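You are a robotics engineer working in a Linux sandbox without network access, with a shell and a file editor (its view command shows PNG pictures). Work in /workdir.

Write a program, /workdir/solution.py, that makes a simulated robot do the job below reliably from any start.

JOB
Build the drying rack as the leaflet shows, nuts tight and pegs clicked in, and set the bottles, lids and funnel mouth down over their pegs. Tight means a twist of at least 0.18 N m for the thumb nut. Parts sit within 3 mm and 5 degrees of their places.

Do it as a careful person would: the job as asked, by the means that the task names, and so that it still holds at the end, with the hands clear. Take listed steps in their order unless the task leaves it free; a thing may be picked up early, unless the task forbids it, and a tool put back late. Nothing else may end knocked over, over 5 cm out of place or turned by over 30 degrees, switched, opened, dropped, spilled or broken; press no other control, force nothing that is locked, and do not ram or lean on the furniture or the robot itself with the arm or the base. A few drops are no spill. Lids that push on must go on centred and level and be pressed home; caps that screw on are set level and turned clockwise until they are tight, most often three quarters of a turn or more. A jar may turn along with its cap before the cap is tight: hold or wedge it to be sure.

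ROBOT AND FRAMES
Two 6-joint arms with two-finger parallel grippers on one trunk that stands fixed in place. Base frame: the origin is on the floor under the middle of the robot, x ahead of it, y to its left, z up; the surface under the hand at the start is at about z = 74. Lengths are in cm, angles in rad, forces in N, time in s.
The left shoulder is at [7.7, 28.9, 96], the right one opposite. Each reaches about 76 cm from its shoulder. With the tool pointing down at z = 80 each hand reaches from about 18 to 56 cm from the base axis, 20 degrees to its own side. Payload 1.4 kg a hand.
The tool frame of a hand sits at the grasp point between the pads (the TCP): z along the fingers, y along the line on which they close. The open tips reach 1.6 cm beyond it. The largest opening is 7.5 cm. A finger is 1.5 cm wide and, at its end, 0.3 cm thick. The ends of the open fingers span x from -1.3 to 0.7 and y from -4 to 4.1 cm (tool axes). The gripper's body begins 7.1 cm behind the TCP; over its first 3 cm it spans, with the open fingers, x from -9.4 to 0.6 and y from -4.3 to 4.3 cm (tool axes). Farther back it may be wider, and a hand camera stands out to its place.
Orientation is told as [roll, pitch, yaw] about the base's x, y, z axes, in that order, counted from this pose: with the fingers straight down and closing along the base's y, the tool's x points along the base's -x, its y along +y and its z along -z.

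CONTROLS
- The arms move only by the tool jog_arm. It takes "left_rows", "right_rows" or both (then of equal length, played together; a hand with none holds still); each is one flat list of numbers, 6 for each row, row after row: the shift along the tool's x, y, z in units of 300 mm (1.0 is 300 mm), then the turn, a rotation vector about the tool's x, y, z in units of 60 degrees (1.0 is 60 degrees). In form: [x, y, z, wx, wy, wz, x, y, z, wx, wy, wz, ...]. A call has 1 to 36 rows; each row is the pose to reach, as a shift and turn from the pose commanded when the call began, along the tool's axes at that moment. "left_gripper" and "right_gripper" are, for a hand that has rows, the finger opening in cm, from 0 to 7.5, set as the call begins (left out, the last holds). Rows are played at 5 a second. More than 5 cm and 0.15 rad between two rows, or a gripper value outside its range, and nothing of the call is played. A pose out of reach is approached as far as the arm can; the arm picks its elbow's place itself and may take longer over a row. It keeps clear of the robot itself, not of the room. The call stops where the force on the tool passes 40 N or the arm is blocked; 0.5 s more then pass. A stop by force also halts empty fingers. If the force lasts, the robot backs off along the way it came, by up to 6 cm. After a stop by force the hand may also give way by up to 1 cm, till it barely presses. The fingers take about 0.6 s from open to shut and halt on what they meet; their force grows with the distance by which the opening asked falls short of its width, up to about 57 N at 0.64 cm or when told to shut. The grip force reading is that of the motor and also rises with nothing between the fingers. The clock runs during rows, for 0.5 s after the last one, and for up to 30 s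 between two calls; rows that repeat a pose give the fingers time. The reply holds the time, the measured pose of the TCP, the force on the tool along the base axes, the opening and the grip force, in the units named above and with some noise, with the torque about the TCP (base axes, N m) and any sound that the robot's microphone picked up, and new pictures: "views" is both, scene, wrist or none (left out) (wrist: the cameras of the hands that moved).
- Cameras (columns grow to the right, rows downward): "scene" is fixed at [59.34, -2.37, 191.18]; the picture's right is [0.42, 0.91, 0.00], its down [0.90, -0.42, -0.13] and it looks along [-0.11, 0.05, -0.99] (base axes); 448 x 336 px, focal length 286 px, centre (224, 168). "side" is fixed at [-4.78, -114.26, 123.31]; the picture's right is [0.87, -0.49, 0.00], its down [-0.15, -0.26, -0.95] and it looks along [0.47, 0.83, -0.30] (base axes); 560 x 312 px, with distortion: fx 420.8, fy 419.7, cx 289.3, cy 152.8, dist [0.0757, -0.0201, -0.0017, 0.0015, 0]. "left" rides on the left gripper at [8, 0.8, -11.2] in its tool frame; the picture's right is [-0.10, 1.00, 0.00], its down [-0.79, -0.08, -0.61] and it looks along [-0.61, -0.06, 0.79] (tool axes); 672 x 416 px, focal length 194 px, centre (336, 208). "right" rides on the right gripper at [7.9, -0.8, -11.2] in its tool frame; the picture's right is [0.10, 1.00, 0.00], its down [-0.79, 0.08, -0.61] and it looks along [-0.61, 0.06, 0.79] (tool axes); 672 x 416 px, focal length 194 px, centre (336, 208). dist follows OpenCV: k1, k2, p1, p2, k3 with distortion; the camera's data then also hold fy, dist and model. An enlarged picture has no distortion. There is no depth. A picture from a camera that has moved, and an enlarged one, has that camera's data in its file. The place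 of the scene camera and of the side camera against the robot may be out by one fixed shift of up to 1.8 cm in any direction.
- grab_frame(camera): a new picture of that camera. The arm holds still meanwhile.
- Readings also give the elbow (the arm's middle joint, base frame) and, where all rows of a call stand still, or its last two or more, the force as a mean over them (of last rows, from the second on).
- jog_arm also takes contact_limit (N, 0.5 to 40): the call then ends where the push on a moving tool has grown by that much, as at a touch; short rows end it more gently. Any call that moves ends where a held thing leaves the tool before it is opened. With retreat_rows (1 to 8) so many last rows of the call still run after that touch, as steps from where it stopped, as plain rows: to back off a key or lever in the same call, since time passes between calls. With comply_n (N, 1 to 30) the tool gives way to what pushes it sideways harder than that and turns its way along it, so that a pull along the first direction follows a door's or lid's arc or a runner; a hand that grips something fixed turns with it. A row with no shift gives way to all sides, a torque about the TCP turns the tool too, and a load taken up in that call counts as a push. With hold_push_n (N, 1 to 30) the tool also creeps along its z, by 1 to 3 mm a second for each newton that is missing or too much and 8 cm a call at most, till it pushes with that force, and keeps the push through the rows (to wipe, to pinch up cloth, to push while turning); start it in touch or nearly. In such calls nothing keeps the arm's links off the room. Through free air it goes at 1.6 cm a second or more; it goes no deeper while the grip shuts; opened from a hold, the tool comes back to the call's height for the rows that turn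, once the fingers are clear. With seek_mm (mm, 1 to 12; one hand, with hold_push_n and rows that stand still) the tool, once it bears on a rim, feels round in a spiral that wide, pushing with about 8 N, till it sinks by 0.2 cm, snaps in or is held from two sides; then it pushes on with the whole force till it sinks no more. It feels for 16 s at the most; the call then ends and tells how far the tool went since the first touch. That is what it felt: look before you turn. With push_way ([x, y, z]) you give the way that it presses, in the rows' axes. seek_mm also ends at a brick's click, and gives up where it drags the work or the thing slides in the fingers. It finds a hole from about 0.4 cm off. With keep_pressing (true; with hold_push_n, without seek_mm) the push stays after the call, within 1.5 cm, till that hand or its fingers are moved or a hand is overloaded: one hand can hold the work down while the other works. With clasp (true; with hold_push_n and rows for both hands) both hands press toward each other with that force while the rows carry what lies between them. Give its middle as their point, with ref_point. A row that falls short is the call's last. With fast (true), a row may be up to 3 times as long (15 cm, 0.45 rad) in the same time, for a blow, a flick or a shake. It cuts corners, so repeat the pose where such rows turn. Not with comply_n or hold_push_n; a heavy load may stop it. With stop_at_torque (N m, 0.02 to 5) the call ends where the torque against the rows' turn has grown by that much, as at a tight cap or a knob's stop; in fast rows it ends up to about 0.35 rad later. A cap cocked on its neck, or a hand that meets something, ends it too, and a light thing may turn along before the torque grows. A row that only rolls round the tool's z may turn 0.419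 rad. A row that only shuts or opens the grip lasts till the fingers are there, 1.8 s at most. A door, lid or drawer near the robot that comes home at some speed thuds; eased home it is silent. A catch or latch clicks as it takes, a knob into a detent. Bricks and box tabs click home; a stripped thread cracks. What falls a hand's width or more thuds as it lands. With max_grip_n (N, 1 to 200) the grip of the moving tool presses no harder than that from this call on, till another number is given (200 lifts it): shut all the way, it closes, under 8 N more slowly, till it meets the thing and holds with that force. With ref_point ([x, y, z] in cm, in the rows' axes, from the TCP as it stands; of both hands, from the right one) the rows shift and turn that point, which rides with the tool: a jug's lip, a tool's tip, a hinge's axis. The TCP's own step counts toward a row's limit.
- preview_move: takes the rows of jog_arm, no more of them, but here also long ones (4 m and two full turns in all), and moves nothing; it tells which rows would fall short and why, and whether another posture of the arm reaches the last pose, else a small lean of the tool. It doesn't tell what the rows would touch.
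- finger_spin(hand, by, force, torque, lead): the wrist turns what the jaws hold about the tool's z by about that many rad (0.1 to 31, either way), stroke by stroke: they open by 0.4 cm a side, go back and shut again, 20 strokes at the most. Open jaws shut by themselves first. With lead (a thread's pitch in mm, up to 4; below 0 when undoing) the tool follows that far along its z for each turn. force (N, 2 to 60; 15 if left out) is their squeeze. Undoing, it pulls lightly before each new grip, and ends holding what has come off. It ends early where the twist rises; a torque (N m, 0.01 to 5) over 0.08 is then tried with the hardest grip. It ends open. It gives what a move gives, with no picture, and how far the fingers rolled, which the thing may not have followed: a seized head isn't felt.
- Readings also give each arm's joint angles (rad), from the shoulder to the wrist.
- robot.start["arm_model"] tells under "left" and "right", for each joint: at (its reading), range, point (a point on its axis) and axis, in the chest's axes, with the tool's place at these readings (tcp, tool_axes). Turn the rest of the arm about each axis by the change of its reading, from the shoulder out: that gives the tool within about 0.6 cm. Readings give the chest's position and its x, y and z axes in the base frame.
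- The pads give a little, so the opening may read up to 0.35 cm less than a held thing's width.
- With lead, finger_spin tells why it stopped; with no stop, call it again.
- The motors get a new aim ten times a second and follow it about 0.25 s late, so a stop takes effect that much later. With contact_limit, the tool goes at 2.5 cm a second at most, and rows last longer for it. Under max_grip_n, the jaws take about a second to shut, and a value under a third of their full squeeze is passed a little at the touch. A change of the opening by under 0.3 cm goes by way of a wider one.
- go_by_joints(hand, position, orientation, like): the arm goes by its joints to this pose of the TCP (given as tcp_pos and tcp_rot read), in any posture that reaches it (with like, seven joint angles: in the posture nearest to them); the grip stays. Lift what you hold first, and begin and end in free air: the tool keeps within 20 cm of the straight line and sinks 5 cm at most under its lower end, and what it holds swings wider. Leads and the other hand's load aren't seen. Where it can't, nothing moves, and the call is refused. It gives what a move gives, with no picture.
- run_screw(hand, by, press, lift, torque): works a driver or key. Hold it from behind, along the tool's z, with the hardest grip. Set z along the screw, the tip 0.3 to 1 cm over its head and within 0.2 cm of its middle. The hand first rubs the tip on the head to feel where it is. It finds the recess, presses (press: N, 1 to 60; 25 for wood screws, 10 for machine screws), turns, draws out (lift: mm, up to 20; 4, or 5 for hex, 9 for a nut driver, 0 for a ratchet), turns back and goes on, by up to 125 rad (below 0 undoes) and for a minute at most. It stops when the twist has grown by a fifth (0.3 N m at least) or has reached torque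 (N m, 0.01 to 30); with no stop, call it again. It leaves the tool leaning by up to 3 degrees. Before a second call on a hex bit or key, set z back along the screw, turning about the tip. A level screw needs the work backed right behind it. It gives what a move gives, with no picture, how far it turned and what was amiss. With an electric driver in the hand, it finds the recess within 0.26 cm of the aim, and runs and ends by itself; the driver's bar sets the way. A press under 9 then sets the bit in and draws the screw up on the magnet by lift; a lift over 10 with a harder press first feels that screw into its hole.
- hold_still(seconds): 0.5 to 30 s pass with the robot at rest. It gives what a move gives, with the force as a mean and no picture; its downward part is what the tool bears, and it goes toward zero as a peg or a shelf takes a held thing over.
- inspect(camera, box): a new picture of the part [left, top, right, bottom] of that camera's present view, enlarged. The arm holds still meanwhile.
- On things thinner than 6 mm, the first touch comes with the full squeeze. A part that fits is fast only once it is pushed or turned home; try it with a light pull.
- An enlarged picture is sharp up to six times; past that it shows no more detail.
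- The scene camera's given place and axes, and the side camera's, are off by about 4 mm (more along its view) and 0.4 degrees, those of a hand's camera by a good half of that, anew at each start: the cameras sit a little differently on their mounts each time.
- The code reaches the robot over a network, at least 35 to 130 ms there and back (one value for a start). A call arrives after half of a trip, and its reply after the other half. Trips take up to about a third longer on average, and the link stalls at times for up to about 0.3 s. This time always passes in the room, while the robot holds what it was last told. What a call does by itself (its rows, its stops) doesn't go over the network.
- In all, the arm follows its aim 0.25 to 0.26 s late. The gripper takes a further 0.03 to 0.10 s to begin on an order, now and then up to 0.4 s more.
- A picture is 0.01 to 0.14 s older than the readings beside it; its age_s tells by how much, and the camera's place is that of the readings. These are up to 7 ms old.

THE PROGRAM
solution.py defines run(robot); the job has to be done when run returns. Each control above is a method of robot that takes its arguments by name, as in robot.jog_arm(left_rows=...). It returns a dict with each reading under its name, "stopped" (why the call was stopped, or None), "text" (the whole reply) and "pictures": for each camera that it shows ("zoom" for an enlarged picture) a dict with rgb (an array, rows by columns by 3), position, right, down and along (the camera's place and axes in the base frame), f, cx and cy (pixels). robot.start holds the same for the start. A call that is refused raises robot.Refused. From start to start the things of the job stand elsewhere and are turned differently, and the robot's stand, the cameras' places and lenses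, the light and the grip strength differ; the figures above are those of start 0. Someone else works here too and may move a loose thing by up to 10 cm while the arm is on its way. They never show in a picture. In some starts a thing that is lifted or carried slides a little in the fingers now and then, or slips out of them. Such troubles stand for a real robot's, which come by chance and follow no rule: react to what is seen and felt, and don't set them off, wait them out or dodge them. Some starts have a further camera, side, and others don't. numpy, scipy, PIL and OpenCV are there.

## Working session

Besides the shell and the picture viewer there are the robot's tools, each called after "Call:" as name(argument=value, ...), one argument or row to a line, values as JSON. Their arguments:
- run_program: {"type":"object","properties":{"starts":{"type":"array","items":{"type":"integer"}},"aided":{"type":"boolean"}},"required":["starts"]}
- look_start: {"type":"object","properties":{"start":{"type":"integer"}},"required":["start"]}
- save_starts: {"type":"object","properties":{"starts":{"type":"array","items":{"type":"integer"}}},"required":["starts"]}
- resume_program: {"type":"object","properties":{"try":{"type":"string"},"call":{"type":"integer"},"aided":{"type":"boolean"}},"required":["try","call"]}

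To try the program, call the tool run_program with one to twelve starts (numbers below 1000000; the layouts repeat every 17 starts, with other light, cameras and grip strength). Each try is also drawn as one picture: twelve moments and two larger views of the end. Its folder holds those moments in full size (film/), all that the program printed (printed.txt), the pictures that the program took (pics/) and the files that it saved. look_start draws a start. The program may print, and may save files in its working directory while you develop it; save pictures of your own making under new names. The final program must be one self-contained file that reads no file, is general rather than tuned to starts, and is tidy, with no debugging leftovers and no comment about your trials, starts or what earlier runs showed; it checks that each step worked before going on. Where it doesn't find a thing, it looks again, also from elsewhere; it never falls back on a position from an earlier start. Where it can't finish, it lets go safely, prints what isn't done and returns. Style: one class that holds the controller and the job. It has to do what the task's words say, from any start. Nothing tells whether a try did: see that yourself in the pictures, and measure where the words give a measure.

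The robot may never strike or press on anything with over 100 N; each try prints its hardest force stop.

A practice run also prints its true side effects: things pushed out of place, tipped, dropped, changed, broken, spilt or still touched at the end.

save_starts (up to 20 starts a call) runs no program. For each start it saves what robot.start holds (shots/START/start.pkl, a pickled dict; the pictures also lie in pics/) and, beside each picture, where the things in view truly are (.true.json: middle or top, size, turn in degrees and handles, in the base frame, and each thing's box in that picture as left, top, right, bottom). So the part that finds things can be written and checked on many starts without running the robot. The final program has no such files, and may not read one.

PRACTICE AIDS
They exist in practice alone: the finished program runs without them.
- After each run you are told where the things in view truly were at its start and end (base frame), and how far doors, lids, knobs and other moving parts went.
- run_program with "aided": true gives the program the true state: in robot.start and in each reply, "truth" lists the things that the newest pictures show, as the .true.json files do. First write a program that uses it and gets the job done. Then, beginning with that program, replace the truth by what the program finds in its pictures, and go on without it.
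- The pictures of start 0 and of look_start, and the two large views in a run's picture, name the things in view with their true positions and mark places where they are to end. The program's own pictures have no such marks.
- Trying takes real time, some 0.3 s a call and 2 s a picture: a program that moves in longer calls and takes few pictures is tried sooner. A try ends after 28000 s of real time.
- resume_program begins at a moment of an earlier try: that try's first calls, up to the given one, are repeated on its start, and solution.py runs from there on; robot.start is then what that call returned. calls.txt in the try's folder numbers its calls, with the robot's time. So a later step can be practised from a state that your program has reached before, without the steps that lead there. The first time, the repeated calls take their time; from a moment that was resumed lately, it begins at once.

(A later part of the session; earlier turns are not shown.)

```bash
cd /workdir; cat src/50_find* src/55_survey*
```

```text
    # ------------------------------------------------------------------ finding the loose parts

    def overview(self, views, height):
        """The mean over pictures, on the grid at a height, of the colours' logarithms and of pale fine detail."""
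        logs, detail, count = np.zeros(GRID.shape[:2] + (3,), np.float32), 0.0, 0.0
        for view in views:
            colours, shown = self.top_view(view, height)
            flat = cv2.log(colours + 12)
            red, green, blue = cv2.split(flat)
            pale = (np.maximum(np.abs(red - green), np.abs(blue - green)) < 0.25) & (green > 4.1)
            corners = np.sqrt(np.maximum(cv2.cornerMinEigenVal(green, 7, 3), 0))
            detail = detail + shown * corners / (corners + 0.03) * cv2.blur(pale.astype(np.float32), (5, 5))
            logs, count = logs + flat * shown[..., None], count + shown
        logs = (logs + 0.01 * np.median(logs[count > 0] / count[count > 0, None], axis=0)) / (count[..., None] + 0.01)
        return logs.astype(np.float32), detail / (count + 0.4), count

    def seeds(self, kind, overview):
        """The places that look most like a part of this kind, best first."""
        logs, detail, count = overview
        form = SHAPES[kind]
        if form.tint.any():
            tint = logs @ form.tint.astype(np.float32)
            reach = int(max(form.radius, form.length / 2) / CELL + 5)
            around = cv2.morphologyEx(cv2.blur(tint, (3, 3)), cv2.MORPH_OPEN, np.ones((2 * reach + 1,) * 2, np.uint8))
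            evidence = cv2.GaussianBlur(tint - around, (0, 0), 0.6 * max(form.radius, form.length / 3) / CELL) * (count > 0)
        else:
            evidence = cv2.GaussianBlur(detail, (0, 0), 2.0)
        return [GRID[row, column] for row, column in peaks(evidence, 5, 60, 0.25)]

    def taken(self, point, margin):
        """Whether a point lies in a known thing, or this near to one."""
        return self.clearance(point[None], self.obstacles())[0] < margin

    @staticmethod
    def attitudes(kind, place, floors, usual):
        """The usual or the other ways in which a part may rest with its bulge over a place, with their doubts."""
        form, steady = SHAPES[kind], spread(0.7, 0.012, 0.15, 1e-3)
        lying = [(pose @ frame((form.length / 2 - BULGES[kind]) * UP), spread(0.6, 0.06, 0.3, 0.15))
                 for pose in lying_poses(kind, place, np.mean(floors), 12)]
        upright = [(level(*place, floor), steady) for floor in floors]
        upturned = [(along(np.r_[place, floor + form.length], -UP), steady) for floor in floors if kind in ("nut", "lid", "bottle")]
        if kind == "bottle":
            return lying[:1] if usual else upright + upturned + lying[1:]
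        return upright if usual else lying + upturned

    def best_views(self, views, point, count, thing=None):
        """The pictures that show a point sharpest, one from each camera pose."""
        chosen, points = {}, point + 1.2 * circle(6) + 1.2 * UP
        for view in sorted(views, key=lambda view: np.linalg.norm(view.eye[:3, 3] - point) / view.focal):
            place = view.eye[:3, 3].round().tobytes()
            if place not in chosen and len(chosen) < count and self.covered(view, points, thing).mean() < 0.4:
                chosen[place] = view
        return list(chosen.values())

    def try_part(self, thing, guesses, views):
        """The best fit of a part from several guesses with their doubts."""
        if len(guesses) > 2:
            first = [self.locate(thing, pose, doubt, views[:3], 2, 0.07) for pose, doubt in guesses]
            guesses = [(first[index].pose, guesses[index][1]) for index in np.argsort([-self.merit(fit) for fit in first])[:3]]
        return max((self.locate(thing, pose, doubt, views, 4, 0.07) for pose, doubt in guesses), key=self.merit)

    @staticmethod
    def merit(fit):
        return fit.score * fit.points / (fit.points + 25)

    @staticmethod
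    def flipped(kind, pose):
        """A part end for end in the same place."""
        return pose @ frame(SHAPES[kind].length * UP, turn([np.pi, 0, 0]))

    def polish(self, thing, fit, floors, views):
        """Tries whether a part fits better a little aside, or end for end."""
        if fit.pose[2, 2] > 0.7:
            doubt = spread(0.25, 0.012, 0.12, 1e-3)
            poses = [level(*(fit.pose[:2, 3] + offset[:2]), floor) for floor in floors for offset in 0.6 * circle(5)]
        else:
            doubt = spread(0.25, 0.04)
            poses = [pose @ frame(shift * UP) for pose in (fit.pose, self.flipped(thing.kind, fit.pose)) for shift in (-0.8, 0, 0.8)]
        return max([fit] + [self.locate(thing, pose, doubt, views, 3, 0.07) for pose in poses], key=self.merit)

    def candidate(self, kind, place, floors, usual, views):
        """The part of a kind that best fits the pictures near a place, with its merit."""
        thing = Record(kind=kind, pose=None, state="loose")
        shown = self.best_views(views, np.r_[place, floors[-1] + 1], 5)
        fit = self.try_part(thing, self.attitudes(kind, place, floors, usual), shown)
        if self.merit(fit) > 0.4 * SURE[kind]:
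            fit = self.polish(thing, fit, floors, shown)
        thing.pose, thing.merit = fit.pose, self.merit(fit) - 0.04 * (not usual) - 0.04 * (fit.pose[2, 2] < -0.7)
        if kind == "long peg" and abs(fit.pose[2, 2]) < 0.5:  # a bare edge fits a lying peg too, but equally well further along
            slid = [self.locate(thing, fit.pose @ frame(shift * UP), spread(0.1, 0.02), shown, 2, 0.07) for shift in (-3, 3)]
            thing.merit -= max(0.0, 1.3 * max(map(self.merit, slid)) - 0.5 * thing.merit)
        thing.merit -= self.distrust(thing)
        self.log(kind, usual, place, fit.pose[:3, 3], fit.pose[:3, 2], len(shown), fit.points, round(self.merit(fit), 2), round(thing.merit, 2))
        return thing

    def distrust(self, thing):
        """What speaks against a part being at a place: a closer look that did not find it there."""
        return 0.15 * sum(kind == thing.kind and np.linalg.norm(point - thing.pose[:3, 3]) < 2 for kind, point in self.empty_places)

    def missing(self, kind):
        return COUNTS[kind] - sum(thing.kind == kind for thing in self.things)

    def find_parts(self, kind, views, overviews):
        """Adds the parts of a kind that are not yet known to the known things."""
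        tops, doubtful = self.relief()[0], []
        for overview, usual in itertools.product(overviews, (True, False)):
            for place in self.seeds(kind, overview)[:30 if usual else 16]:
                top = float(tops[tuple(((place - GRID[0, 0]) / CELL).round().astype(int))])
                floors = (TABLE, TABLE + 0.6) if overview is overviews[0] else (top,)
                if self.missing(kind) and (top > TABLE + 1.5) == (len(floors) == 1) and top < TABLE + 3.2 \
                        and not self.taken(np.r_[place, floors[0] + 1.3], 0.2):
                    thing = self.candidate(kind, place, floors, usual, views)
                    (self.things if usual and thing.merit > SURE[kind] else doubtful).append(thing)
        for thing in sorted(doubtful, key=lambda thing: -thing.merit):
            if self.missing(kind) and thing.merit > 0.6 * SURE[kind] and not self.taken(carry(thing.pose, BULGES[kind] * UP), 0.0):
                self.things.append(thing)

    def find_all_parts(self, views):
        enlarged = [view for view in views if view.focal > 1.5 * self.lenses[view.arm.name if view.arm else "scene"].focal]
        overviews = [self.overview(enlarged, TABLE + height) for height in (1.3, 3.6)]
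        for kind in COUNTS:
            self.find_parts(kind, views, overviews)

    def obstacles(self, *left_out):
        return [(piece, thing.pose) for thing in self.things if all(thing is not other for other in left_out)
                for piece in SHAPES[thing.kind].pieces]

    @staticmethod
    def clearance(points, obstacles, far=3.0):
        """About how far each point keeps from the obstacles, up to far."""
        flat = points.reshape(-1, 3)
        least, low, high = np.full(len(flat), far), flat.min(0), flat.max(0)
        for piece, pose in obstacles:
            middle, reach = pose[:3, :3] @ piece.middle + pose[:3, 3], piece.radius + far
            if (middle > low - reach).all() and (middle < high + reach).all():
                near = np.flatnonzero(((flat - middle) ** 2).sum(1) < reach ** 2)
                local = (flat[near] - pose[:3, 3]) @ pose[:3, :3]
                least[near] = np.minimum(least[near], (local @ piece.planes[:, :3].T + piece.planes[:, 3]).max(1))
        return least.reshape(points.shape[:-1])

    # ------------------------------------------------------------------ looking the table over

    def scene_pictures(self, middle):
        """Enlarged pictures of the scene camera that cover the table round a point."""
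        corners = np.array(list(itertools.product((-15, 15), (-15, 15), (0,))))
        return [self.look(None, middle + [x, y, 0] + corners) for x, y in itertools.product((-12, 14), (-42, -14, 14, 42))]

    def hand_pictures(self, arm):
        """A wide picture of a hand's camera, and two enlarged ones of the half that the hand leaves free."""
        return [self.look(arm)] + [self.look(arm, box=[left, 20, left + 336, 228]) for left in (15, 321)]

    def tour(self, arm, middle):
        """The pictures that a hand takes at its stations, which differ a little from round to round."""
        side, groups = SIDE[arm.name], []
        for ahead, beside, height, yaw, tilt in np.array(STATIONS) + (0, 1, -1)[self.rounds % 3] * np.array([2, 4, 0, 25, 0]):
            place = [max(middle[0] + ahead, 26), middle[1] + side * beside, height]
            tools = frame(place, turn(side * yaw * DEG * UP) @ turn(np.arange(tilt, 50, 5)[:, None] * [0, -DEG, 0]) @ FINGERS_DOWN)
            joints, room = self.inverse(arm.name, tools)
            if (room > 0.08).any():
                self.follow(arm, [joints[room > 0.08][0]], grip=7.5, rest=4)
                groups.append(self.hand_pictures(arm))
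        self.park(arm)
        return groups

    def find_leaflet(self, views, overview):
        """The leaflet, known by the plan that is printed on it. It stands somewhere behind the pan."""
        plan, fits = Record(kind="plan", pose=None), []
        green = cv2.GaussianBlur(overview[0] @ SHAPES["deck"].tint.astype(np.float32), (0, 0), 10)
        behind = GRID - self.pan.pose[:2, 3]
        for row, column in peaks(green * (behind[..., 0] > 12) * (np.abs(behind[..., 1]) < 30), 16, 3, 0.1):
            place = np.r_[GRID[row, column], TABLE]
            shown = self.best_views(views, place + [-1, 0, 4], 5)
            fits += [self.locate(plan, level(*(place + [back, 10.2, 0])), spread(1.8, 1e-3, 1e-3, 0.12), shown, 6, 0.1)
                     for back in (-3, -7)]
        fit = max(fits, key=self.merit, default=None)
        self.log("leaflet", np.array([self.merit(one) for one in fits]), fit and fit.pose[:3, 3] - self.pan.pose[:3, 3])
        if fit is not None and self.merit(fit) > 0.22:
            self.things.append(Record(kind="leaflet", state="fixed", pose=fit.pose))
        else:
            self.things.append(Record(kind="leaflet", state="fixed", pose=level(*(self.pan.pose[:3, 3] + [16, 0, 0]))))

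    def look_round(self, middle):
        """Pictures of the table round a point, in groups by the camera's pose."""
        groups = [[self.look()] + self.scene_pictures(middle)]
        for arm in self.arms.values():
            groups += self.tour(arm, middle)
        self.rounds += 1
        return groups

    def search(self, kind, groups, height):
        """The pose of the pan, the deck or the block in the first group of pictures that shows it, or None."""
        return next((pose for pose in (self.find_landmark(kind, group, height) for group in groups) if pose is not None), None)

    def survey(self):
        """Calibrates the arms and the cameras, and finds everything on the table."""
        for arm in self.arms.values():
            self.follow(arm, [PARKED * [SIDE[arm.name], 1, 1, 1, 1, 1]], grip=0.3)
        self.things = self.things[:1]
        pose = self.search("pan", [[self.look()]], TABLE)
        if pose is None:
            pose = self.search("pan", self.look_round(np.array([45, 0, TABLE])), TABLE)
        if pose is None:
            raise Mishap("the pan was not found")
        self.pan = Record(kind="pan", state="placed", pose=pose)
        self.things.append(self.pan)
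        groups = self.look_round(pose[:3, 3])
        views = sum(groups, [])
        for arm in self.arms.values():
            self.sight_fingertips(arm, [view for view in views if view.arm is arm])
        for view in views:
            view.eye = self.eye(view)
        deck, block = (Record(kind=kind, state="loose", pose=self.search(kind, groups, LANDMARK_HEIGHTS[kind])) for kind in TRAYS)
        if deck.pose is None:
            raise Mishap("the deck was not found")
        self.things += [thing for thing in (deck, block) if thing.pose is not None]
        for shift, spin in ((1.0, 2.5 * DEG), (0.3, 0.4 * DEG)):
            sightings = [one for group in groups for one in self.sight_landmarks(
                group[:1] if shift == 1 and group[0].arm else group, *((shift, spin) if group[0].arm else (0.3, 0.003)))]
            misses = self.calibrate(sightings)
            self.log("calibrated", len(sightings), np.sqrt((misses ** 2).mean()), [np.degrees(arm.offsets) for arm in self.arms.values()])
            for view in views:
                view.eye = self.eye(view)
        self.things += [Record(kind="tray", state="fixed", pose=level(*carry(thing.pose, TRAYS[thing.kind])[:2], TABLE, yaw_of(thing.pose)))
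                        for thing in self.things if thing.kind in TRAYS]
        self.things += [Record(kind="stud", state="placed", pose=self.pan.pose @ frame(hole)) for hole in STUD_HOLES]
        self.find_leaflet(views, self.overview([view for group in groups for view in group[1:]], TABLE + 1.3))
        self.views = views
        self.find_all_parts(views)
        self.deck = deck
        self.save("survey")

    def move_rack(self, step):
        for thing in self.things:
            if thing.state in ("started", "placed"):
                thing.pose = step @ thing.pose

    def riders(self, thing):
        """What is fast to the seated deck, and so shows where it is."""
        return [other for other in self.things if thing is self.deck and thing.state == other.state == "placed"
                and other.kind in ("pan", "long peg", "short peg")]

    def find_again(self, thing, groups):
        """The pose of the pan, the deck or the block, where it was or elsewhere."""
        views = [view for group in groups for view in (group[:1] if group[0].arm else group[1:])]
        fit = self.locate(thing, thing.pose, spread(0.5, 0.002, 0.05, 0.02), views, 5, 0.07, riders=self.riders(thing))
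        self.log("again", thing.kind, self.merit(fit), difference(fit.pose, thing.pose))
        if self.merit(fit) > 0.22:
            return fit.pose
        things, self.things = self.things, [other for other in self.things if other.state == "fixed"]
        pose, self.things = self.search(thing.kind, groups, thing.pose[2, 3]), things
        if pose is None and thing.kind != "block":
            raise Mishap(f"the {thing.kind} was not found")
        return thing.pose if pose is None else pose @ level(0, 0, 0, np.pi * (thing.kind == "pan" and pose[0, 1] * thing.pose[0, 1] < 0))

    def still_there(self, thing, views):
        """Whether a part is about where it was last known to be. One that has left its seat counts as loose."""
        shown = self.best_views(views, carry(thing.pose, BULGES[thing.kind] * UP), 5, thing)
        fit = self.locate(thing, thing.pose, spread(0.3, 0.04), shown, 4, 0.07)
        step = difference(fit.pose, thing.pose)
        self.log("still there", thing.kind, thing.state, self.merit(fit), fit.points, step * [1, 1, 1, 57, 57, 57])
        if thing.state == "placed":
            if fit.points < 100 or (self.merit(fit) > 0.5 * SURE[thing.kind] and np.abs(step * [1, 1, 1, 5, 5, 0]).max() < 0.7):
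                return True
        thing.state = "loose"
        self.refit(thing, fit.pose)
        return self.merit(fit) - self.distrust(thing) > 0.9 * SURE[thing.kind]

    def take_stock(self, step):
        """Looks the table over again, and finds anew all that is not fast on the rack."""
        groups = self.look_round(self.pan.pose[:3, 3])
        views = sum(groups, [])
        base = self.deck if self.deck.state == "placed" else self.pan
        self.move_rack(self.find_again(base, groups) @ invert(base.pose))
        for thing in self.things:
            if thing.kind in TRAYS and thing.state == "loose":
                thing.pose = self.find_again(thing, groups)
        for thing in [thing for thing in self.things if thing.kind in COVERS or (thing.kind in COUNTS and thing.state == "loose")]:
            if not self.still_there(thing, views):
                self.things = [other for other in self.things if other is not thing]
        if step and self.missing(STEPS[step][0]):  # it may have dropped into its place
            thing = Record(kind=STEPS[step][0], state="loose", pose=raised(self.deck.pose @ self.place(step), 0.2))
            if self.still_there(thing, views):
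                self.things.append(thing)
        self.views = views
        self.find_all_parts(views)
        self.save(f"stock{self.rounds}")
```

```bash
cd /workdir; cat src/60_plan* src/70_hand*
```

```text
    # ------------------------------------------------------------------ planning

    def relief(self, thing=None, *places):
        """The height on the grid of all but a thing and the pegs that it covers, widened by several margins."""
        heights, left_out = np.full(GRID.shape[:2], TABLE, np.float32), [thing]
        if thing is not None and thing.kind in COVERS:
            left_out += [peg for place in places for peg in self.things
                         if "peg" in peg.kind and np.linalg.norm(peg.pose[:2, 3] - place[:2, 3]) < 1.5]
        for piece, pose in self.obstacles(*left_out):
            corners = (carry(pose, piece.corners)[:, :2] - GRID[0, 0]) / CELL
            (a, b), (c, d) = np.maximum(corners.min(0), 0).astype(int), np.maximum(corners.max(0) + 2, 1).astype(int)
            normals = piece.planes[:, :3] @ pose[:3, :3].T
            slants = np.where(np.abs(normals[:, 2]) < 1e-6, 1e-6, normals[:, 2])
            levels = (normals @ pose[:3, 3] - piece.planes[:, 3] + 0.02 - GRID[a:c, b:d] @ normals[:, :2].T) / slants
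            top, bottom = np.where(slants > 0, levels, 999).min(-1), np.where(slants < 0, levels, 0).max(-1)
            heights[a:c, b:d] = np.maximum(heights[a:c, b:d], np.where(top > bottom, top - 0.02, 0))
        return {margin: cv2.dilate(heights, disc(margin)) for margin in (0, 0.25, 0.5, 1.0, 2.0)}

    @staticmethod
    def headroom(poses, points, relief, margins):
        """How far the points of each pose keep above the relief, for each margin."""
        spots = carry(poses, points)
        rows, columns = (np.clip((spots[..., k] - GRID[0, 0, k]) / CELL + 0.5, 0, GRID.shape[k] - 1).astype(int) for k in (0, 1))
        return [(spots[..., 2] - relief[margin][rows, columns]).min(-1) for margin in margins]

    @staticmethod
    def both_fingers(points, gap):
        return np.vstack([(points + [0, gap / 2, 0]) * [1, side, 1] for side in (1, -1)])

    def grasps(self, kind):
        """The ways to pinch a part: the tool's pose in its frame, the width, the tilt and the drawbacks."""
        if kind not in self.grasp_sets:
            found, pieces = [], [(piece, np.eye(4)) for piece in SHAPES[kind].pieces]
            levels, _, backs = np.array(PROFILE[3::-1]).T
            for (low, high, radius), spot, tilt in itertools.product(BANDS[kind], PAD_SPOTS, TILTS):
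                rotation = turn([0, -tilt, 0]) @ FINGERS_DOWN
                for height in np.linspace(low + 0.35, high - 0.25, 2 + int((high - low) / 1.3)):
                    x, _, z = (np.linspace(low - height, high - height, 80)[:, None] * rotation[2] + spot).T
                    contact = (high - low) * ((x < 0.52) & (z < 1.6) & (z > -1) & (x > np.interp(z, levels, backs))).mean()
                    tool = frame(height * UP - rotation @ spot, rotation)
                    tool = frame(TAB) @ tool if kind == "deck" else tool
                    fingers = carry(tool, self.both_fingers(np.vstack([TIP_POINTS, ROOT_POINTS]), 2 * radius + 0.2))
                    if (contact > 0.45 and self.clearance(fingers, pieces).min() > 0
                            and self.clearance(carry(tool, BODY_POINTS), pieces).min() > 0.8):
                        cost = 1.5 * max(0, 1.4 - contact) + 0.5 * spot[2] ** 2 + 0.12 * abs(height - BULGES[kind])
                        found.append((tool, 2 * radius, tilt, cost))
                        if kind == "deck":
                            found.append((level(*2 * TAB, np.pi) @ tool, 2 * radius, tilt, cost))
            length = SHAPES[kind].length
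            if kind in ("nut", "short peg"):  # lying, these may also be pinched by the ends, and a little askew
                for spot, tilt, skew in itertools.product(PAD_SPOTS[1:3], (0, 20, 35, 41, 45, 48, 51), (-16, -8, 0, 8, 16)):
                    for flip in (0, 180):
                        way = Rotation.from_euler("xzy", [90, -tilt, skew + flip], degrees=True).as_matrix()
                        found.append((frame(length / 2 * UP - way @ spot, way), length, 4.0, 1.5 + spot[2] + abs(skew) / 10))
            self.grasp_sets[kind] = [np.array(column) for column in zip(*found)]
        return self.grasp_sets[kind]

    def free_of_stand(self, arm, joints):
        """At which postures the hand keeps as far from the robot's stand as the robot demands."""
        stand = [(piece, np.eye(4)) for piece in SHAPES["stand"].pieces]
        return self.clearance(carry(self.forward(arm.name, joints), OUTPOSTS), stand).min(-1) > 2.0

    def strain(self, arm, tools, widths, relief, play, rise):
        """How awkward and how tight each pose is for the hand, open by play beyond these widths."""
        costs = np.full(len(tools), np.inf)
        picked = np.flatnonzero((np.abs(tools[:, 2, 1]) < 0.3) & (tools[:, 2, 2] < -0.2))
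        picked = picked[self.inverse(arm.name, tools[picked])[1] > -0.12] if len(picked) else picked
        if not len(picked):
            return costs
        joints, room = self.joints_for(arm, tools[picked])
        lifted, lifted_room = self.joints_for(arm, raised(tools[picked], rise))
        room = np.minimum(room, lifted_room + 0.02) * self.free_of_stand(arm, joints) * self.free_of_stand(arm, lifted)
        costs[picked] = np.where(room > 0.015, 4 * np.maximum(0.25 - room, 0) + 50 * np.maximum(0.06 - room, 0)
                                 + 0.15 * joints[:, 5] ** 2 + 0.4 * joints[:, 4] ** 2 + 1.5 * np.abs(tools[picked, 2, 1])
                                 + 0.4 * (1 + tools[picked, 2, 2]), np.inf)
        for width in np.unique(widths):
            picked = np.flatnonzero(np.isfinite(costs) & (widths == width))
            near, far = self.headroom(tools[picked], BODY_POINTS, relief, (1.0, 2.0))
            costs[picked] += np.where(near > 0.15, 3 * np.maximum(0.7 - near, 0) + 0.6 * (far < 1.2), np.inf)
            picked = picked[np.isfinite(costs[picked])]
            tips = np.vstack([self.both_fingers(TIP_POINTS, width + extra) for extra in (0, play)])
            least, near, far = self.headroom(tools[picked], tips, relief, (0.25, 0.5, 1.0))
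            roots, = self.headroom(tools[picked], self.both_fingers(ROOT_POINTS, width + play), relief, (0.5,))
            costs[picked] += np.where((least > 0) & (roots > 0.2), 3 * np.maximum(0.45 - least, 0) + 10 * np.maximum(0.2 - least, 0)
                                      + 0.7 * (near < 0) + 0.4 * (far < 0), np.inf)
        return costs

    def stances(self, arm, kind, pose, grasps, widths, relief, play, count=24):
        """The strain of each grasp on a part at a pose, for each spin about its axis, and these poses of the part."""
        if kind == "deck":
            poses = pose[None]
        else:
            poses = along(pose[:3, 3], pose[:3, 2])
            outward = np.arctan2(pose[1, 3] - 30 * SIDE[arm.name], pose[0, 3] - 6) * np.sign(pose[2, 2]) * (abs(pose[2, 2]) > 0.9)
            poses = poses @ frame(rotation=turn((outward + np.arange(count)[:, None] * 2 * np.pi / count) * UP))
        tools = (poses @ grasps[:, None]).reshape(-1, 4, 4)
        costs = self.strain(arm, tools, np.repeat(widths, len(poses)), relief, play, 7.5 if SHAPES[kind].length > 6 else 4.5)
        return costs.reshape(len(grasps), -1), poses

    def resting_places(self, kind, relief, lying):
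        """Flat, roomy places where a part may be put down on its way, upright or lying."""
        form, floor, offsets = SHAPES[kind], relief[0], GRID - self.pan.pose[:2, 3]
        foot = disc(1.2 + (max(form.radius, form.length / 2) if lying else form.radius))
        free = (cv2.dilate(floor, foot) - cv2.erode(floor, foot) < 0.05) & (floor < TABLE + 0.7)
        free &= (np.abs(offsets[..., 0] + 4) < 17) & (GRID[..., 0] > 21) & (np.abs(offsets[..., 1]) < 44)
        room = cv2.distanceTransform((floor < TABLE + 1).astype(np.uint8), cv2.DIST_L2, 3) * CELL
        room = free * (np.minimum(room, 8) - 0.01 * np.abs(offsets[..., 1]))
        poses = []
        for _ in range(10 if lying else 24):
            cell = np.unravel_index(room.argmax(), room.shape)
            if room[cell] > form.radius + 1.5:
                poses += lying_poses(kind, GRID[cell], floor[cell], 8) if lying else [level(*GRID[cell], floor[cell])]
                room[np.linalg.norm(GRID - GRID[cell], axis=-1) < (11 if lying else 6.5)] = 0
        return poses

    def plan(self, thing, goal, effort, holder=None):
        """The best next move of a part toward its goal: how to take it, and where to put it.

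        With effort 1 it may be stood somewhere on its way, and with effort 2 also laid down, to be gripped anew.
        """
        kind, arms = thing.kind, list(self.arms.values())
        relief = self.relief(thing, thing.pose, goal)
        grasps, widths, tilts, drawbacks = self.grasps(kind)
        if holder:
            grasps, widths = np.r_[grasps, invert(thing.grip)[None]], np.r_[widths, thing.width]
            tilts, drawbacks = np.r_[tilts, np.inf], np.r_[drawbacks, 0]

        def strains(pose, play, chosen=slice(None)):
            return np.array([self.stances(arm, kind, pose, grasps[chosen], widths[chosen], relief, play)[0].min(1) for arm in arms])

        if holder:
            starts = np.where(np.outer([arm is holder for arm in arms], tilts == np.inf), 0, np.inf)[None]
        else:
            starts = np.array([strains(thing.pose, WIDE), strains(thing.pose, NARROW) + 1])
        for failed in self.shunned:
            starts[:, list(SIDE).index(failed.arm.name)] += 0.8 * (np.abs(tilts - failed.tilt) < 10 * DEG)
        starts, onward = starts + drawbacks, strains(goal, NARROW)
        stops, places = np.zeros(onward.shape, int), [goal]
        if effort and np.isfinite(starts).any() and kind != "deck":
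            rankings = [drawbacks, *starts.min(0), *(onward + drawbacks)]
            chosen = np.unique([np.where(tilts == tilt, ranking, np.inf).argmin() for tilt in np.unique(tilts) for ranking in rankings])
            places += [pose for lying in range(effort) for pose in self.resting_places(kind, relief, lying)]
            costs = np.array([onward[:, chosen]] + [strains(pose, WIDE, chosen) + 0.8 * (pose[2, 2] < 0.9) for pose in places[1:]])
            for _ in range(3):
                rests = (costs + drawbacks[chosen] + onward[:, chosen]).min((1, 2)) + REGRIP
                totals = costs + np.r_[0, rests[1:]][:, None, None]
                onward[:, chosen], stops[:, chosen] = totals.min(0), totals.argmin(0)
        wide, hand, index = np.unravel_index((starts + onward).argmin(), starts.shape)
        move = Record(thing=thing, arm=arms[hand], cost=(starts + onward).min(), width=widths[index], play=(WIDE, NARROW)[wide],
                      grasp=grasps[index], tilt=tilts[index], final=stops[hand, index] == 0)
        for name, pose, play in (("start", thing.pose, move.play), ("end", places[stops[hand, index]], NARROW)):
            costs, poses = self.stances(move.arm, kind, pose, grasps[[index]], widths[[index]], relief, play)
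            setattr(move, name, poses[costs.argmin()])
        return move

    def choose(self, things, goal, holder=None):
        """The best move of any of these parts, thinking harder while none is good. None if there is no move."""
        for effort, good in enumerate((4.5, 9.0, np.inf)):
            move = min((self.plan(thing, goal, effort, holder) for thing in things), key=lambda move: move.cost)
            if move.cost < good:
                return move
        return None

    # ------------------------------------------------------------------ measuring from close by

    def close_up(self, arm, thing, margin, more=()):
        """An enlarged picture of a thing, with a margin round it and more points in it."""
        points = np.vstack([carry(thing.pose, SHAPES[thing.kind].corners[::5])] + list(more))
        return self.look(arm, (points[:, None] + margin * np.vstack([np.eye(3), -np.eye(3)])).reshape(-1, 3))

    @staticmethod
    def refit(thing, pose):
        """Gives a thing a new pose, which for a round part leaves its spin about its axis as it was."""
        between = pose[:3, :3].T @ thing.pose[:3, :3]
        spin = np.arctan2(between[1, 0] - between[0, 1], between[0, 0] + between[1, 1])
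        thing.pose = pose if thing.kind == "deck" else pose @ level(0, 0, 0, spin)

    def floor_under(self, thing, point):
        return point[2] - self.headroom(frame(point), np.zeros((1, 3)), self.relief(thing, thing.pose), (0,))[0]

    def examine(self, arm, thing, shift):
        """Measures a resting part from close by. Tells whether it is about where it was thought to be."""
        view = self.close_up(arm, thing, 1.0 + 2 * shift)
        if thing.kind == "deck":
            fit = self.locate(thing, thing.pose, spread(shift, 0.005, 0.15, 0.02), [view], 5)
        else:
            fit = self.locate(thing, thing.pose, spread(shift, 0.07, 0.2), [view], 5, 0.015, 0.6)
            if thing.kind == "short peg" and fit.pose[2, 2] < 0.7:
                other = self.locate(thing, self.flipped(thing.kind, fit.pose) @ frame(0.3 * UP), spread(0.2, 0.07), [view], 5, 0.015, 0.6)
                self.log("flip", fit.score, other.score)
                fit = other if other.score > fit.score + 0.03 else fit
            elif fit.pose[2, 2] > np.cos(7 * DEG):
                middle = carry(fit.pose, BULGES[thing.kind] * UP)
                floor = self.floor_under(thing, middle)
                guess = level(middle[0], middle[1], floor if abs(floor - fit.pose[2, 3]) < 0.45 else fit.pose[2, 3])
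                upright = self.locate(thing, guess, spread(0.2, 0.004, 0.1), [view], 4, 0.015, 0.6)
                fit = upright if upright.score > fit.score - 0.05 else fit
        self.show(view, thing, fit, "examine")
        if self.merit(fit) < CLOSE[thing.kind]:
            return False
        self.refit(thing, fit.pose)
        return True

    def grips(self, arm):
        """Whether the fingers still have the part between them."""
        return arm.gap > arm.held.width - 0.55

    def gauge(self, arm, view=None):
        """Measures how the held part sits in the fingers."""
        thing, tool = arm.held, self.tool(arm)
        if not self.grips(arm):
            raise Mishap(f"the {thing.kind} slipped out")
        thing.pose = tool @ thing.grip
        view = view or self.close_up(arm, thing, 1.2)
        axes = np.kron(np.eye(2), tool[:3, :3])
        for slip in (1, 4):
            doubt = np.diag(np.square([0.12 * slip, 0.08, 0.12 * slip, 0.02, 0.035 * slip, 0.02]))
            fit = self.locate(thing, thing.pose, swung(axes @ doubt @ axes.T, tool, thing.pose), [view], 5, 0.015, 0.6)
            self.show(view, thing, fit, "gauge")
            if self.merit(fit) > CLOSE[thing.kind]:
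                self.refit(thing, fit.pose)
                thing.grip = invert(tool) @ thing.pose
                return

    def sight_rack(self, views):
        """Moves the rack and all that is on it to where a hand's camera sees it from its present posture."""
        deck = self.deck
        guess = level(*deck.pose[:2, 3], TABLE + DECK_HEIGHT, yaw_of(deck.pose))
        for shift, yaw in ((0.3, 0.01), (1.5, 0.08)):
            doubt = swung(spread(0.2, 0.01), views[0].eye, guess) + spread(shift, 0, 0, yaw)
            fit = self.locate(deck, guess, doubt, views, 5, riders=self.riders(deck))
            self.show(views[-1], deck, fit, "rack")
            if self.merit(fit) > 0.3:
                self.move_rack(fit.pose @ invert(deck.pose))
                return
        raise Mishap("the rack is not where it was")

    def survey_part(self, arm, thing, place):
        """Measures a part on the rack, and gives how far it is from a place: aside, above and leaning."""
        views = [self.look(arm), self.close_up(arm, thing, 1.8)]
        self.sight_rack(views)
        fit = self.locate(thing, thing.pose, spread(0.15, 0.03, 0.2), views[1:], 5, 0.015, 0.6)
        self.show(views[1], thing, fit, "check")
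        if self.merit(fit) < 0.8 * CLOSE[thing.kind]:
            raise Mishap(f"the {thing.kind} is not where it was put")
        self.refit(thing, fit.pose)
        miss = invert(self.deck.pose @ place) @ thing.pose
        self.log("sits", thing.kind, miss[:3, 3], np.degrees(miss[:2, 2]))
        return np.linalg.norm(miss[:2, 3]), miss[2, 3], np.arccos(min(miss[2, 2], 1))

    # ------------------------------------------------------------------ taking and putting

    def carried_points(self, arm):
        """Points on a hand and on what it holds, in the tool's frame."""
        points = [BODY_POINTS, self.both_fingers(np.vstack([TIP_POINTS[::3], ROOT_POINTS]), max(arm.gap, 4))]
        if arm.held is not None:
            points += [carry(arm.held.grip, skin(piece, 2.0)) for piece in SHAPES[arm.held.kind].pieces]
        return np.vstack(points)

    def travel(self, arm, goal, grip=None):
        """Goes up, across over everything and down to a pose of the tool."""
        relief, points = {2.0: np.maximum(self.relief(arm.held)[2.0], TABLE + 6.5)}, self.carried_points(arm)
        ends, columns, ways = (self.tool(arm), goal), [], []
        for pose in ends:
            joints, room = self.joints_for(arm, frame(np.arange(0, 25, 1.5)[:, None] * UP) @ pose)
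            columns.append(joints[:max(1, np.argmin(np.r_[room, -1] > 0.01))])
        for lift, fold in itertools.product((-99, 0, 3, 6, 9, 12, 16, 21), (0.0, 0.5, 1.0)):
            top = min(pose[2, 3] for pose in ends) + lift
            up, down = (joints[:1 + max(0, int((top - pose[2, 3]) / 1.5))] for joints, pose in zip(columns, ends))
            shares = np.linspace(0, 1, 25)[1:-1, None]
            across = up[-1] + shares * (down[-1] - up[-1])
            across[:, 1:4] += fold * np.sin(np.pi * shares) * (PARKED - across)[:, 1:4]
            spare = self.headroom(self.tool(arm, across), points, relief, (2.0,))[0].min()
            ways.append((min(spare, 2.0), -len(ways), np.vstack([up[1:], across, down[::-1]])))
            if spare >= 2.0:
                break
        spare, _, path = max(ways, key=lambda way: way[:2])
        self.log("travel", arm.name, len(ways), round(spare, 1), np.degrees(path[-1]).round())
        self.follow(arm, path, grip=grip, rest=4)

    def park(self, arm):
        joints = PARKED * [SIDE[arm.name], 1, 1, 1, 1, 1]
        if np.abs(arm.joints - joints).max() > 0.1:
            self.travel(arm, self.tool(arm, joints))

    def reach_in(self, arm, goal, grip=None):
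        """Travels to a pose once the other arm is out of the way."""
        self.park(next(other for other in self.arms.values() if other is not arm))
        self.travel(arm, goal, grip)

    def rise(self, arm, height):
        """Goes straight up into free air."""
        self.slide(arm, raised(self.tool(arm), height), 6.0, rest=2)
        if arm.adrift:
            self.anchor(arm)

    @staticmethod
    def height_over(thing, tool):
        """How far the hand must rise from this pose for its fingertips to be above a thing."""
        top = carry(thing.pose, SHAPES[thing.kind].corners)[:, 2].max()
        return max(3.0, top + 1.5 - carry(tool, TIP_POINTS)[:, 2].min())

    @staticmethod
    def holding(arm, pose):
        """The tool's pose that puts the held part at pose."""
        return pose @ invert(arm.held.grip)

    def pick(self, move):
        """Takes a part up, unless it lies so far off that the move must be planned anew."""
        thing, arm = move.thing, move.arm
        thing.pose = move.start
        over = self.height_over(thing, thing.pose @ move.grasp)
        self.reach_in(arm, raised(thing.pose @ move.grasp, over), move.width + move.play)
        if not self.examine(arm, thing, 0.35):
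            self.empty_places.append((thing.kind, thing.pose[:3, 3]))
            raise Mishap(f"the {thing.kind} is not where it was")
        relief = self.relief(thing, thing.pose)
        planned, found = self.strain(arm, np.array([move.start, thing.pose]) @ move.grasp, np.full(2, move.width), relief, move.play, 3.5)
        if found > planned + 0.7 or np.linalg.norm((thing.pose - move.start)[:3, 3]) > 1.2:
            return
        self.slide(arm, raised(thing.pose @ move.grasp, over - 0.7))
        self.slide(arm, raised(thing.pose @ move.grasp, 0.5), 6.0, rest=2)
        self.examine(arm, thing, 0.1)
        self.settle(arm, thing.pose @ move.grasp)
        self.log("at grasp", difference(thing.pose @ move.grasp, self.tool(arm)) * [1, 1, 1, 57, 57, 57])
        if np.linalg.norm((thing.pose @ move.grasp - self.tool(arm))[:3, 3]) > 0.45:
            raise Mishap(f"the hand is kept off the {thing.kind}")
        self.fingers(arm, move.width + 0.2)
        thing.grip, thing.width = invert(self.tool(arm)) @ thing.pose, move.width
        thing.home, thing.returns = thing.pose, 0
        self.fingers(arm, 0.0)
        self.log("shut", arm.gap, move.width)
        if abs(arm.gap - move.width + 0.1) > 0.45:
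            self.fingers(arm, move.width + move.play)
            raise Mishap(f"the fingers missed the {thing.kind}")
        arm.held = thing
        self.rise(arm, 3.5)
        self.gauge(arm)

    def relax(self, arm):
        """Takes the push off the hand where it is."""
        arm.lean = np.zeros(6)
        self.follow(arm, [arm.joints])

    def release(self, arm):
        """Opens the fingers and goes straight up till they are clear of the part."""
        thing = arm.held
        self.relax(arm)
        thing.pose, arm.held = self.tool(arm) @ thing.grip, None
        self.fingers(arm, thing.width + NARROW)
        self.rise(arm, self.height_over(thing, self.tool(arm)))

    def set_down(self, arm, pose):
        """Lowers the held part the last bit onto what is under it, and lets it go."""
        thing = arm.held
        self.settle(arm, self.holding(arm, raised(pose, 0.45)), 0.1)
        self.slide(arm, self.holding(arm, raised(pose, -0.1)), 2.0, push=(thing.grip[:3, 3], 0, 1.2), rest=1)
        self.log("set down", difference(self.tool(arm) @ thing.grip, pose) * [1, 1, 1, 57, 57, 57])
        self.release(arm)

    def put_down(self, arm, pose):
        """Puts the held part on the table."""
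        thing = arm.held
        self.travel(arm, self.holding(arm, raised(pose, 3.0)))
        self.gauge(arm)
        self.set_down(arm, pose)
        thing.pose = pose

    def fetch(self, kind, goal):
        """Takes up a part so that it can go to a goal, gripping it anew on the way if need be.

        Gives the arm that holds it, and the goal with the spin that suits this arm.
        """
        for _ in range(9):
            holder = next((arm for arm in self.arms.values() if arm.held), None)
            loose = [thing for thing in self.things if thing.kind == kind and thing.state == "loose"]
            loose = [thing for thing in loose if np.linalg.norm(thing.pose[:3, 3] - goal[:3, 3]) < 3] or loose
            move = self.choose([holder.held] if holder else loose, goal, holder) if loose else None
            if move is None:
                raise Mishap(f"no {kind} was found within reach")
            self.log("move", kind, move.arm.name, round(move.cost, 1), "final" if move.final else move.end[:3, 2:].T,
                     move.thing.pose[:3, 3], move.grasp[:3, 2:].T)
            if holder is None:
                self.tried.append(move)
                self.pick(move)
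            elif move.final:
                return holder, move.end
            else:
                self.put_down(holder, move.end)
        raise Mishap(f"the {kind} could not be gripped well")

    def line_up(self, arm, place, heights):
        """Lowers the held part over a place in the deck's frame, measuring both at each height. Gives the goal."""
        thing = arm.held
        for height in heights:
            self.slide(arm, self.holding(arm, raised(self.deck.pose @ place, height)), 6.0, rest=3)
            thing.pose = self.tool(arm) @ thing.grip
            views = [self.look(arm), self.close_up(arm, thing, 1.5, [(self.deck.pose @ place)[:3, 3]])]
            self.gauge(arm, views[1])
            self.sight_rack(views)
            self.log("miss", height, difference(raised(self.deck.pose @ place, height), thing.pose) * [1, 1, 1, 57, 57, 57])
        return self.deck.pose @ place

    def tap_in(self, arm, goal, entry, sunk, force=7.0):
        """Moves the held part round in widening circles on the rim of its place, tapping it down, till it sinks in."""
        thing, pose = arm.held, raised(goal, entry)
        ends = np.array(STUD_HOLES if thing.kind == "deck" else [(0, 0, 0)])
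        for count, radius in enumerate((0.08, 0.18, 0.28, 0.2, 0.38, 0.48)):
            offsets = np.vstack([np.zeros((0 if count else 4, 3)), circle(12 if radius < 0.2 else 18) * radius])
            pushes = np.r_[np.resize([-2.0, force], len(offsets)), force, force]
            commands = self.joints_for(arm, self.holding(arm, frame(np.r_[offsets, offsets[[-1, -1]]]) @ pose))[0] + arm.bias
            self.play(arm, commands + pushes[:, None] * self.torques(arm, commands[0], thing.grip[:3, 3]) / STIFFNESS)
            arm.lean = np.zeros(6)
            thing.pose = self.tool(arm) @ thing.grip
            self.log("tapped", radius, difference(thing.pose, goal) * [1, 1, 1, 57, 57, 57])
            if (carry(thing.pose, ends) - carry(goal, ends))[:, 2].max() < sunk:
                return True
        return False
```

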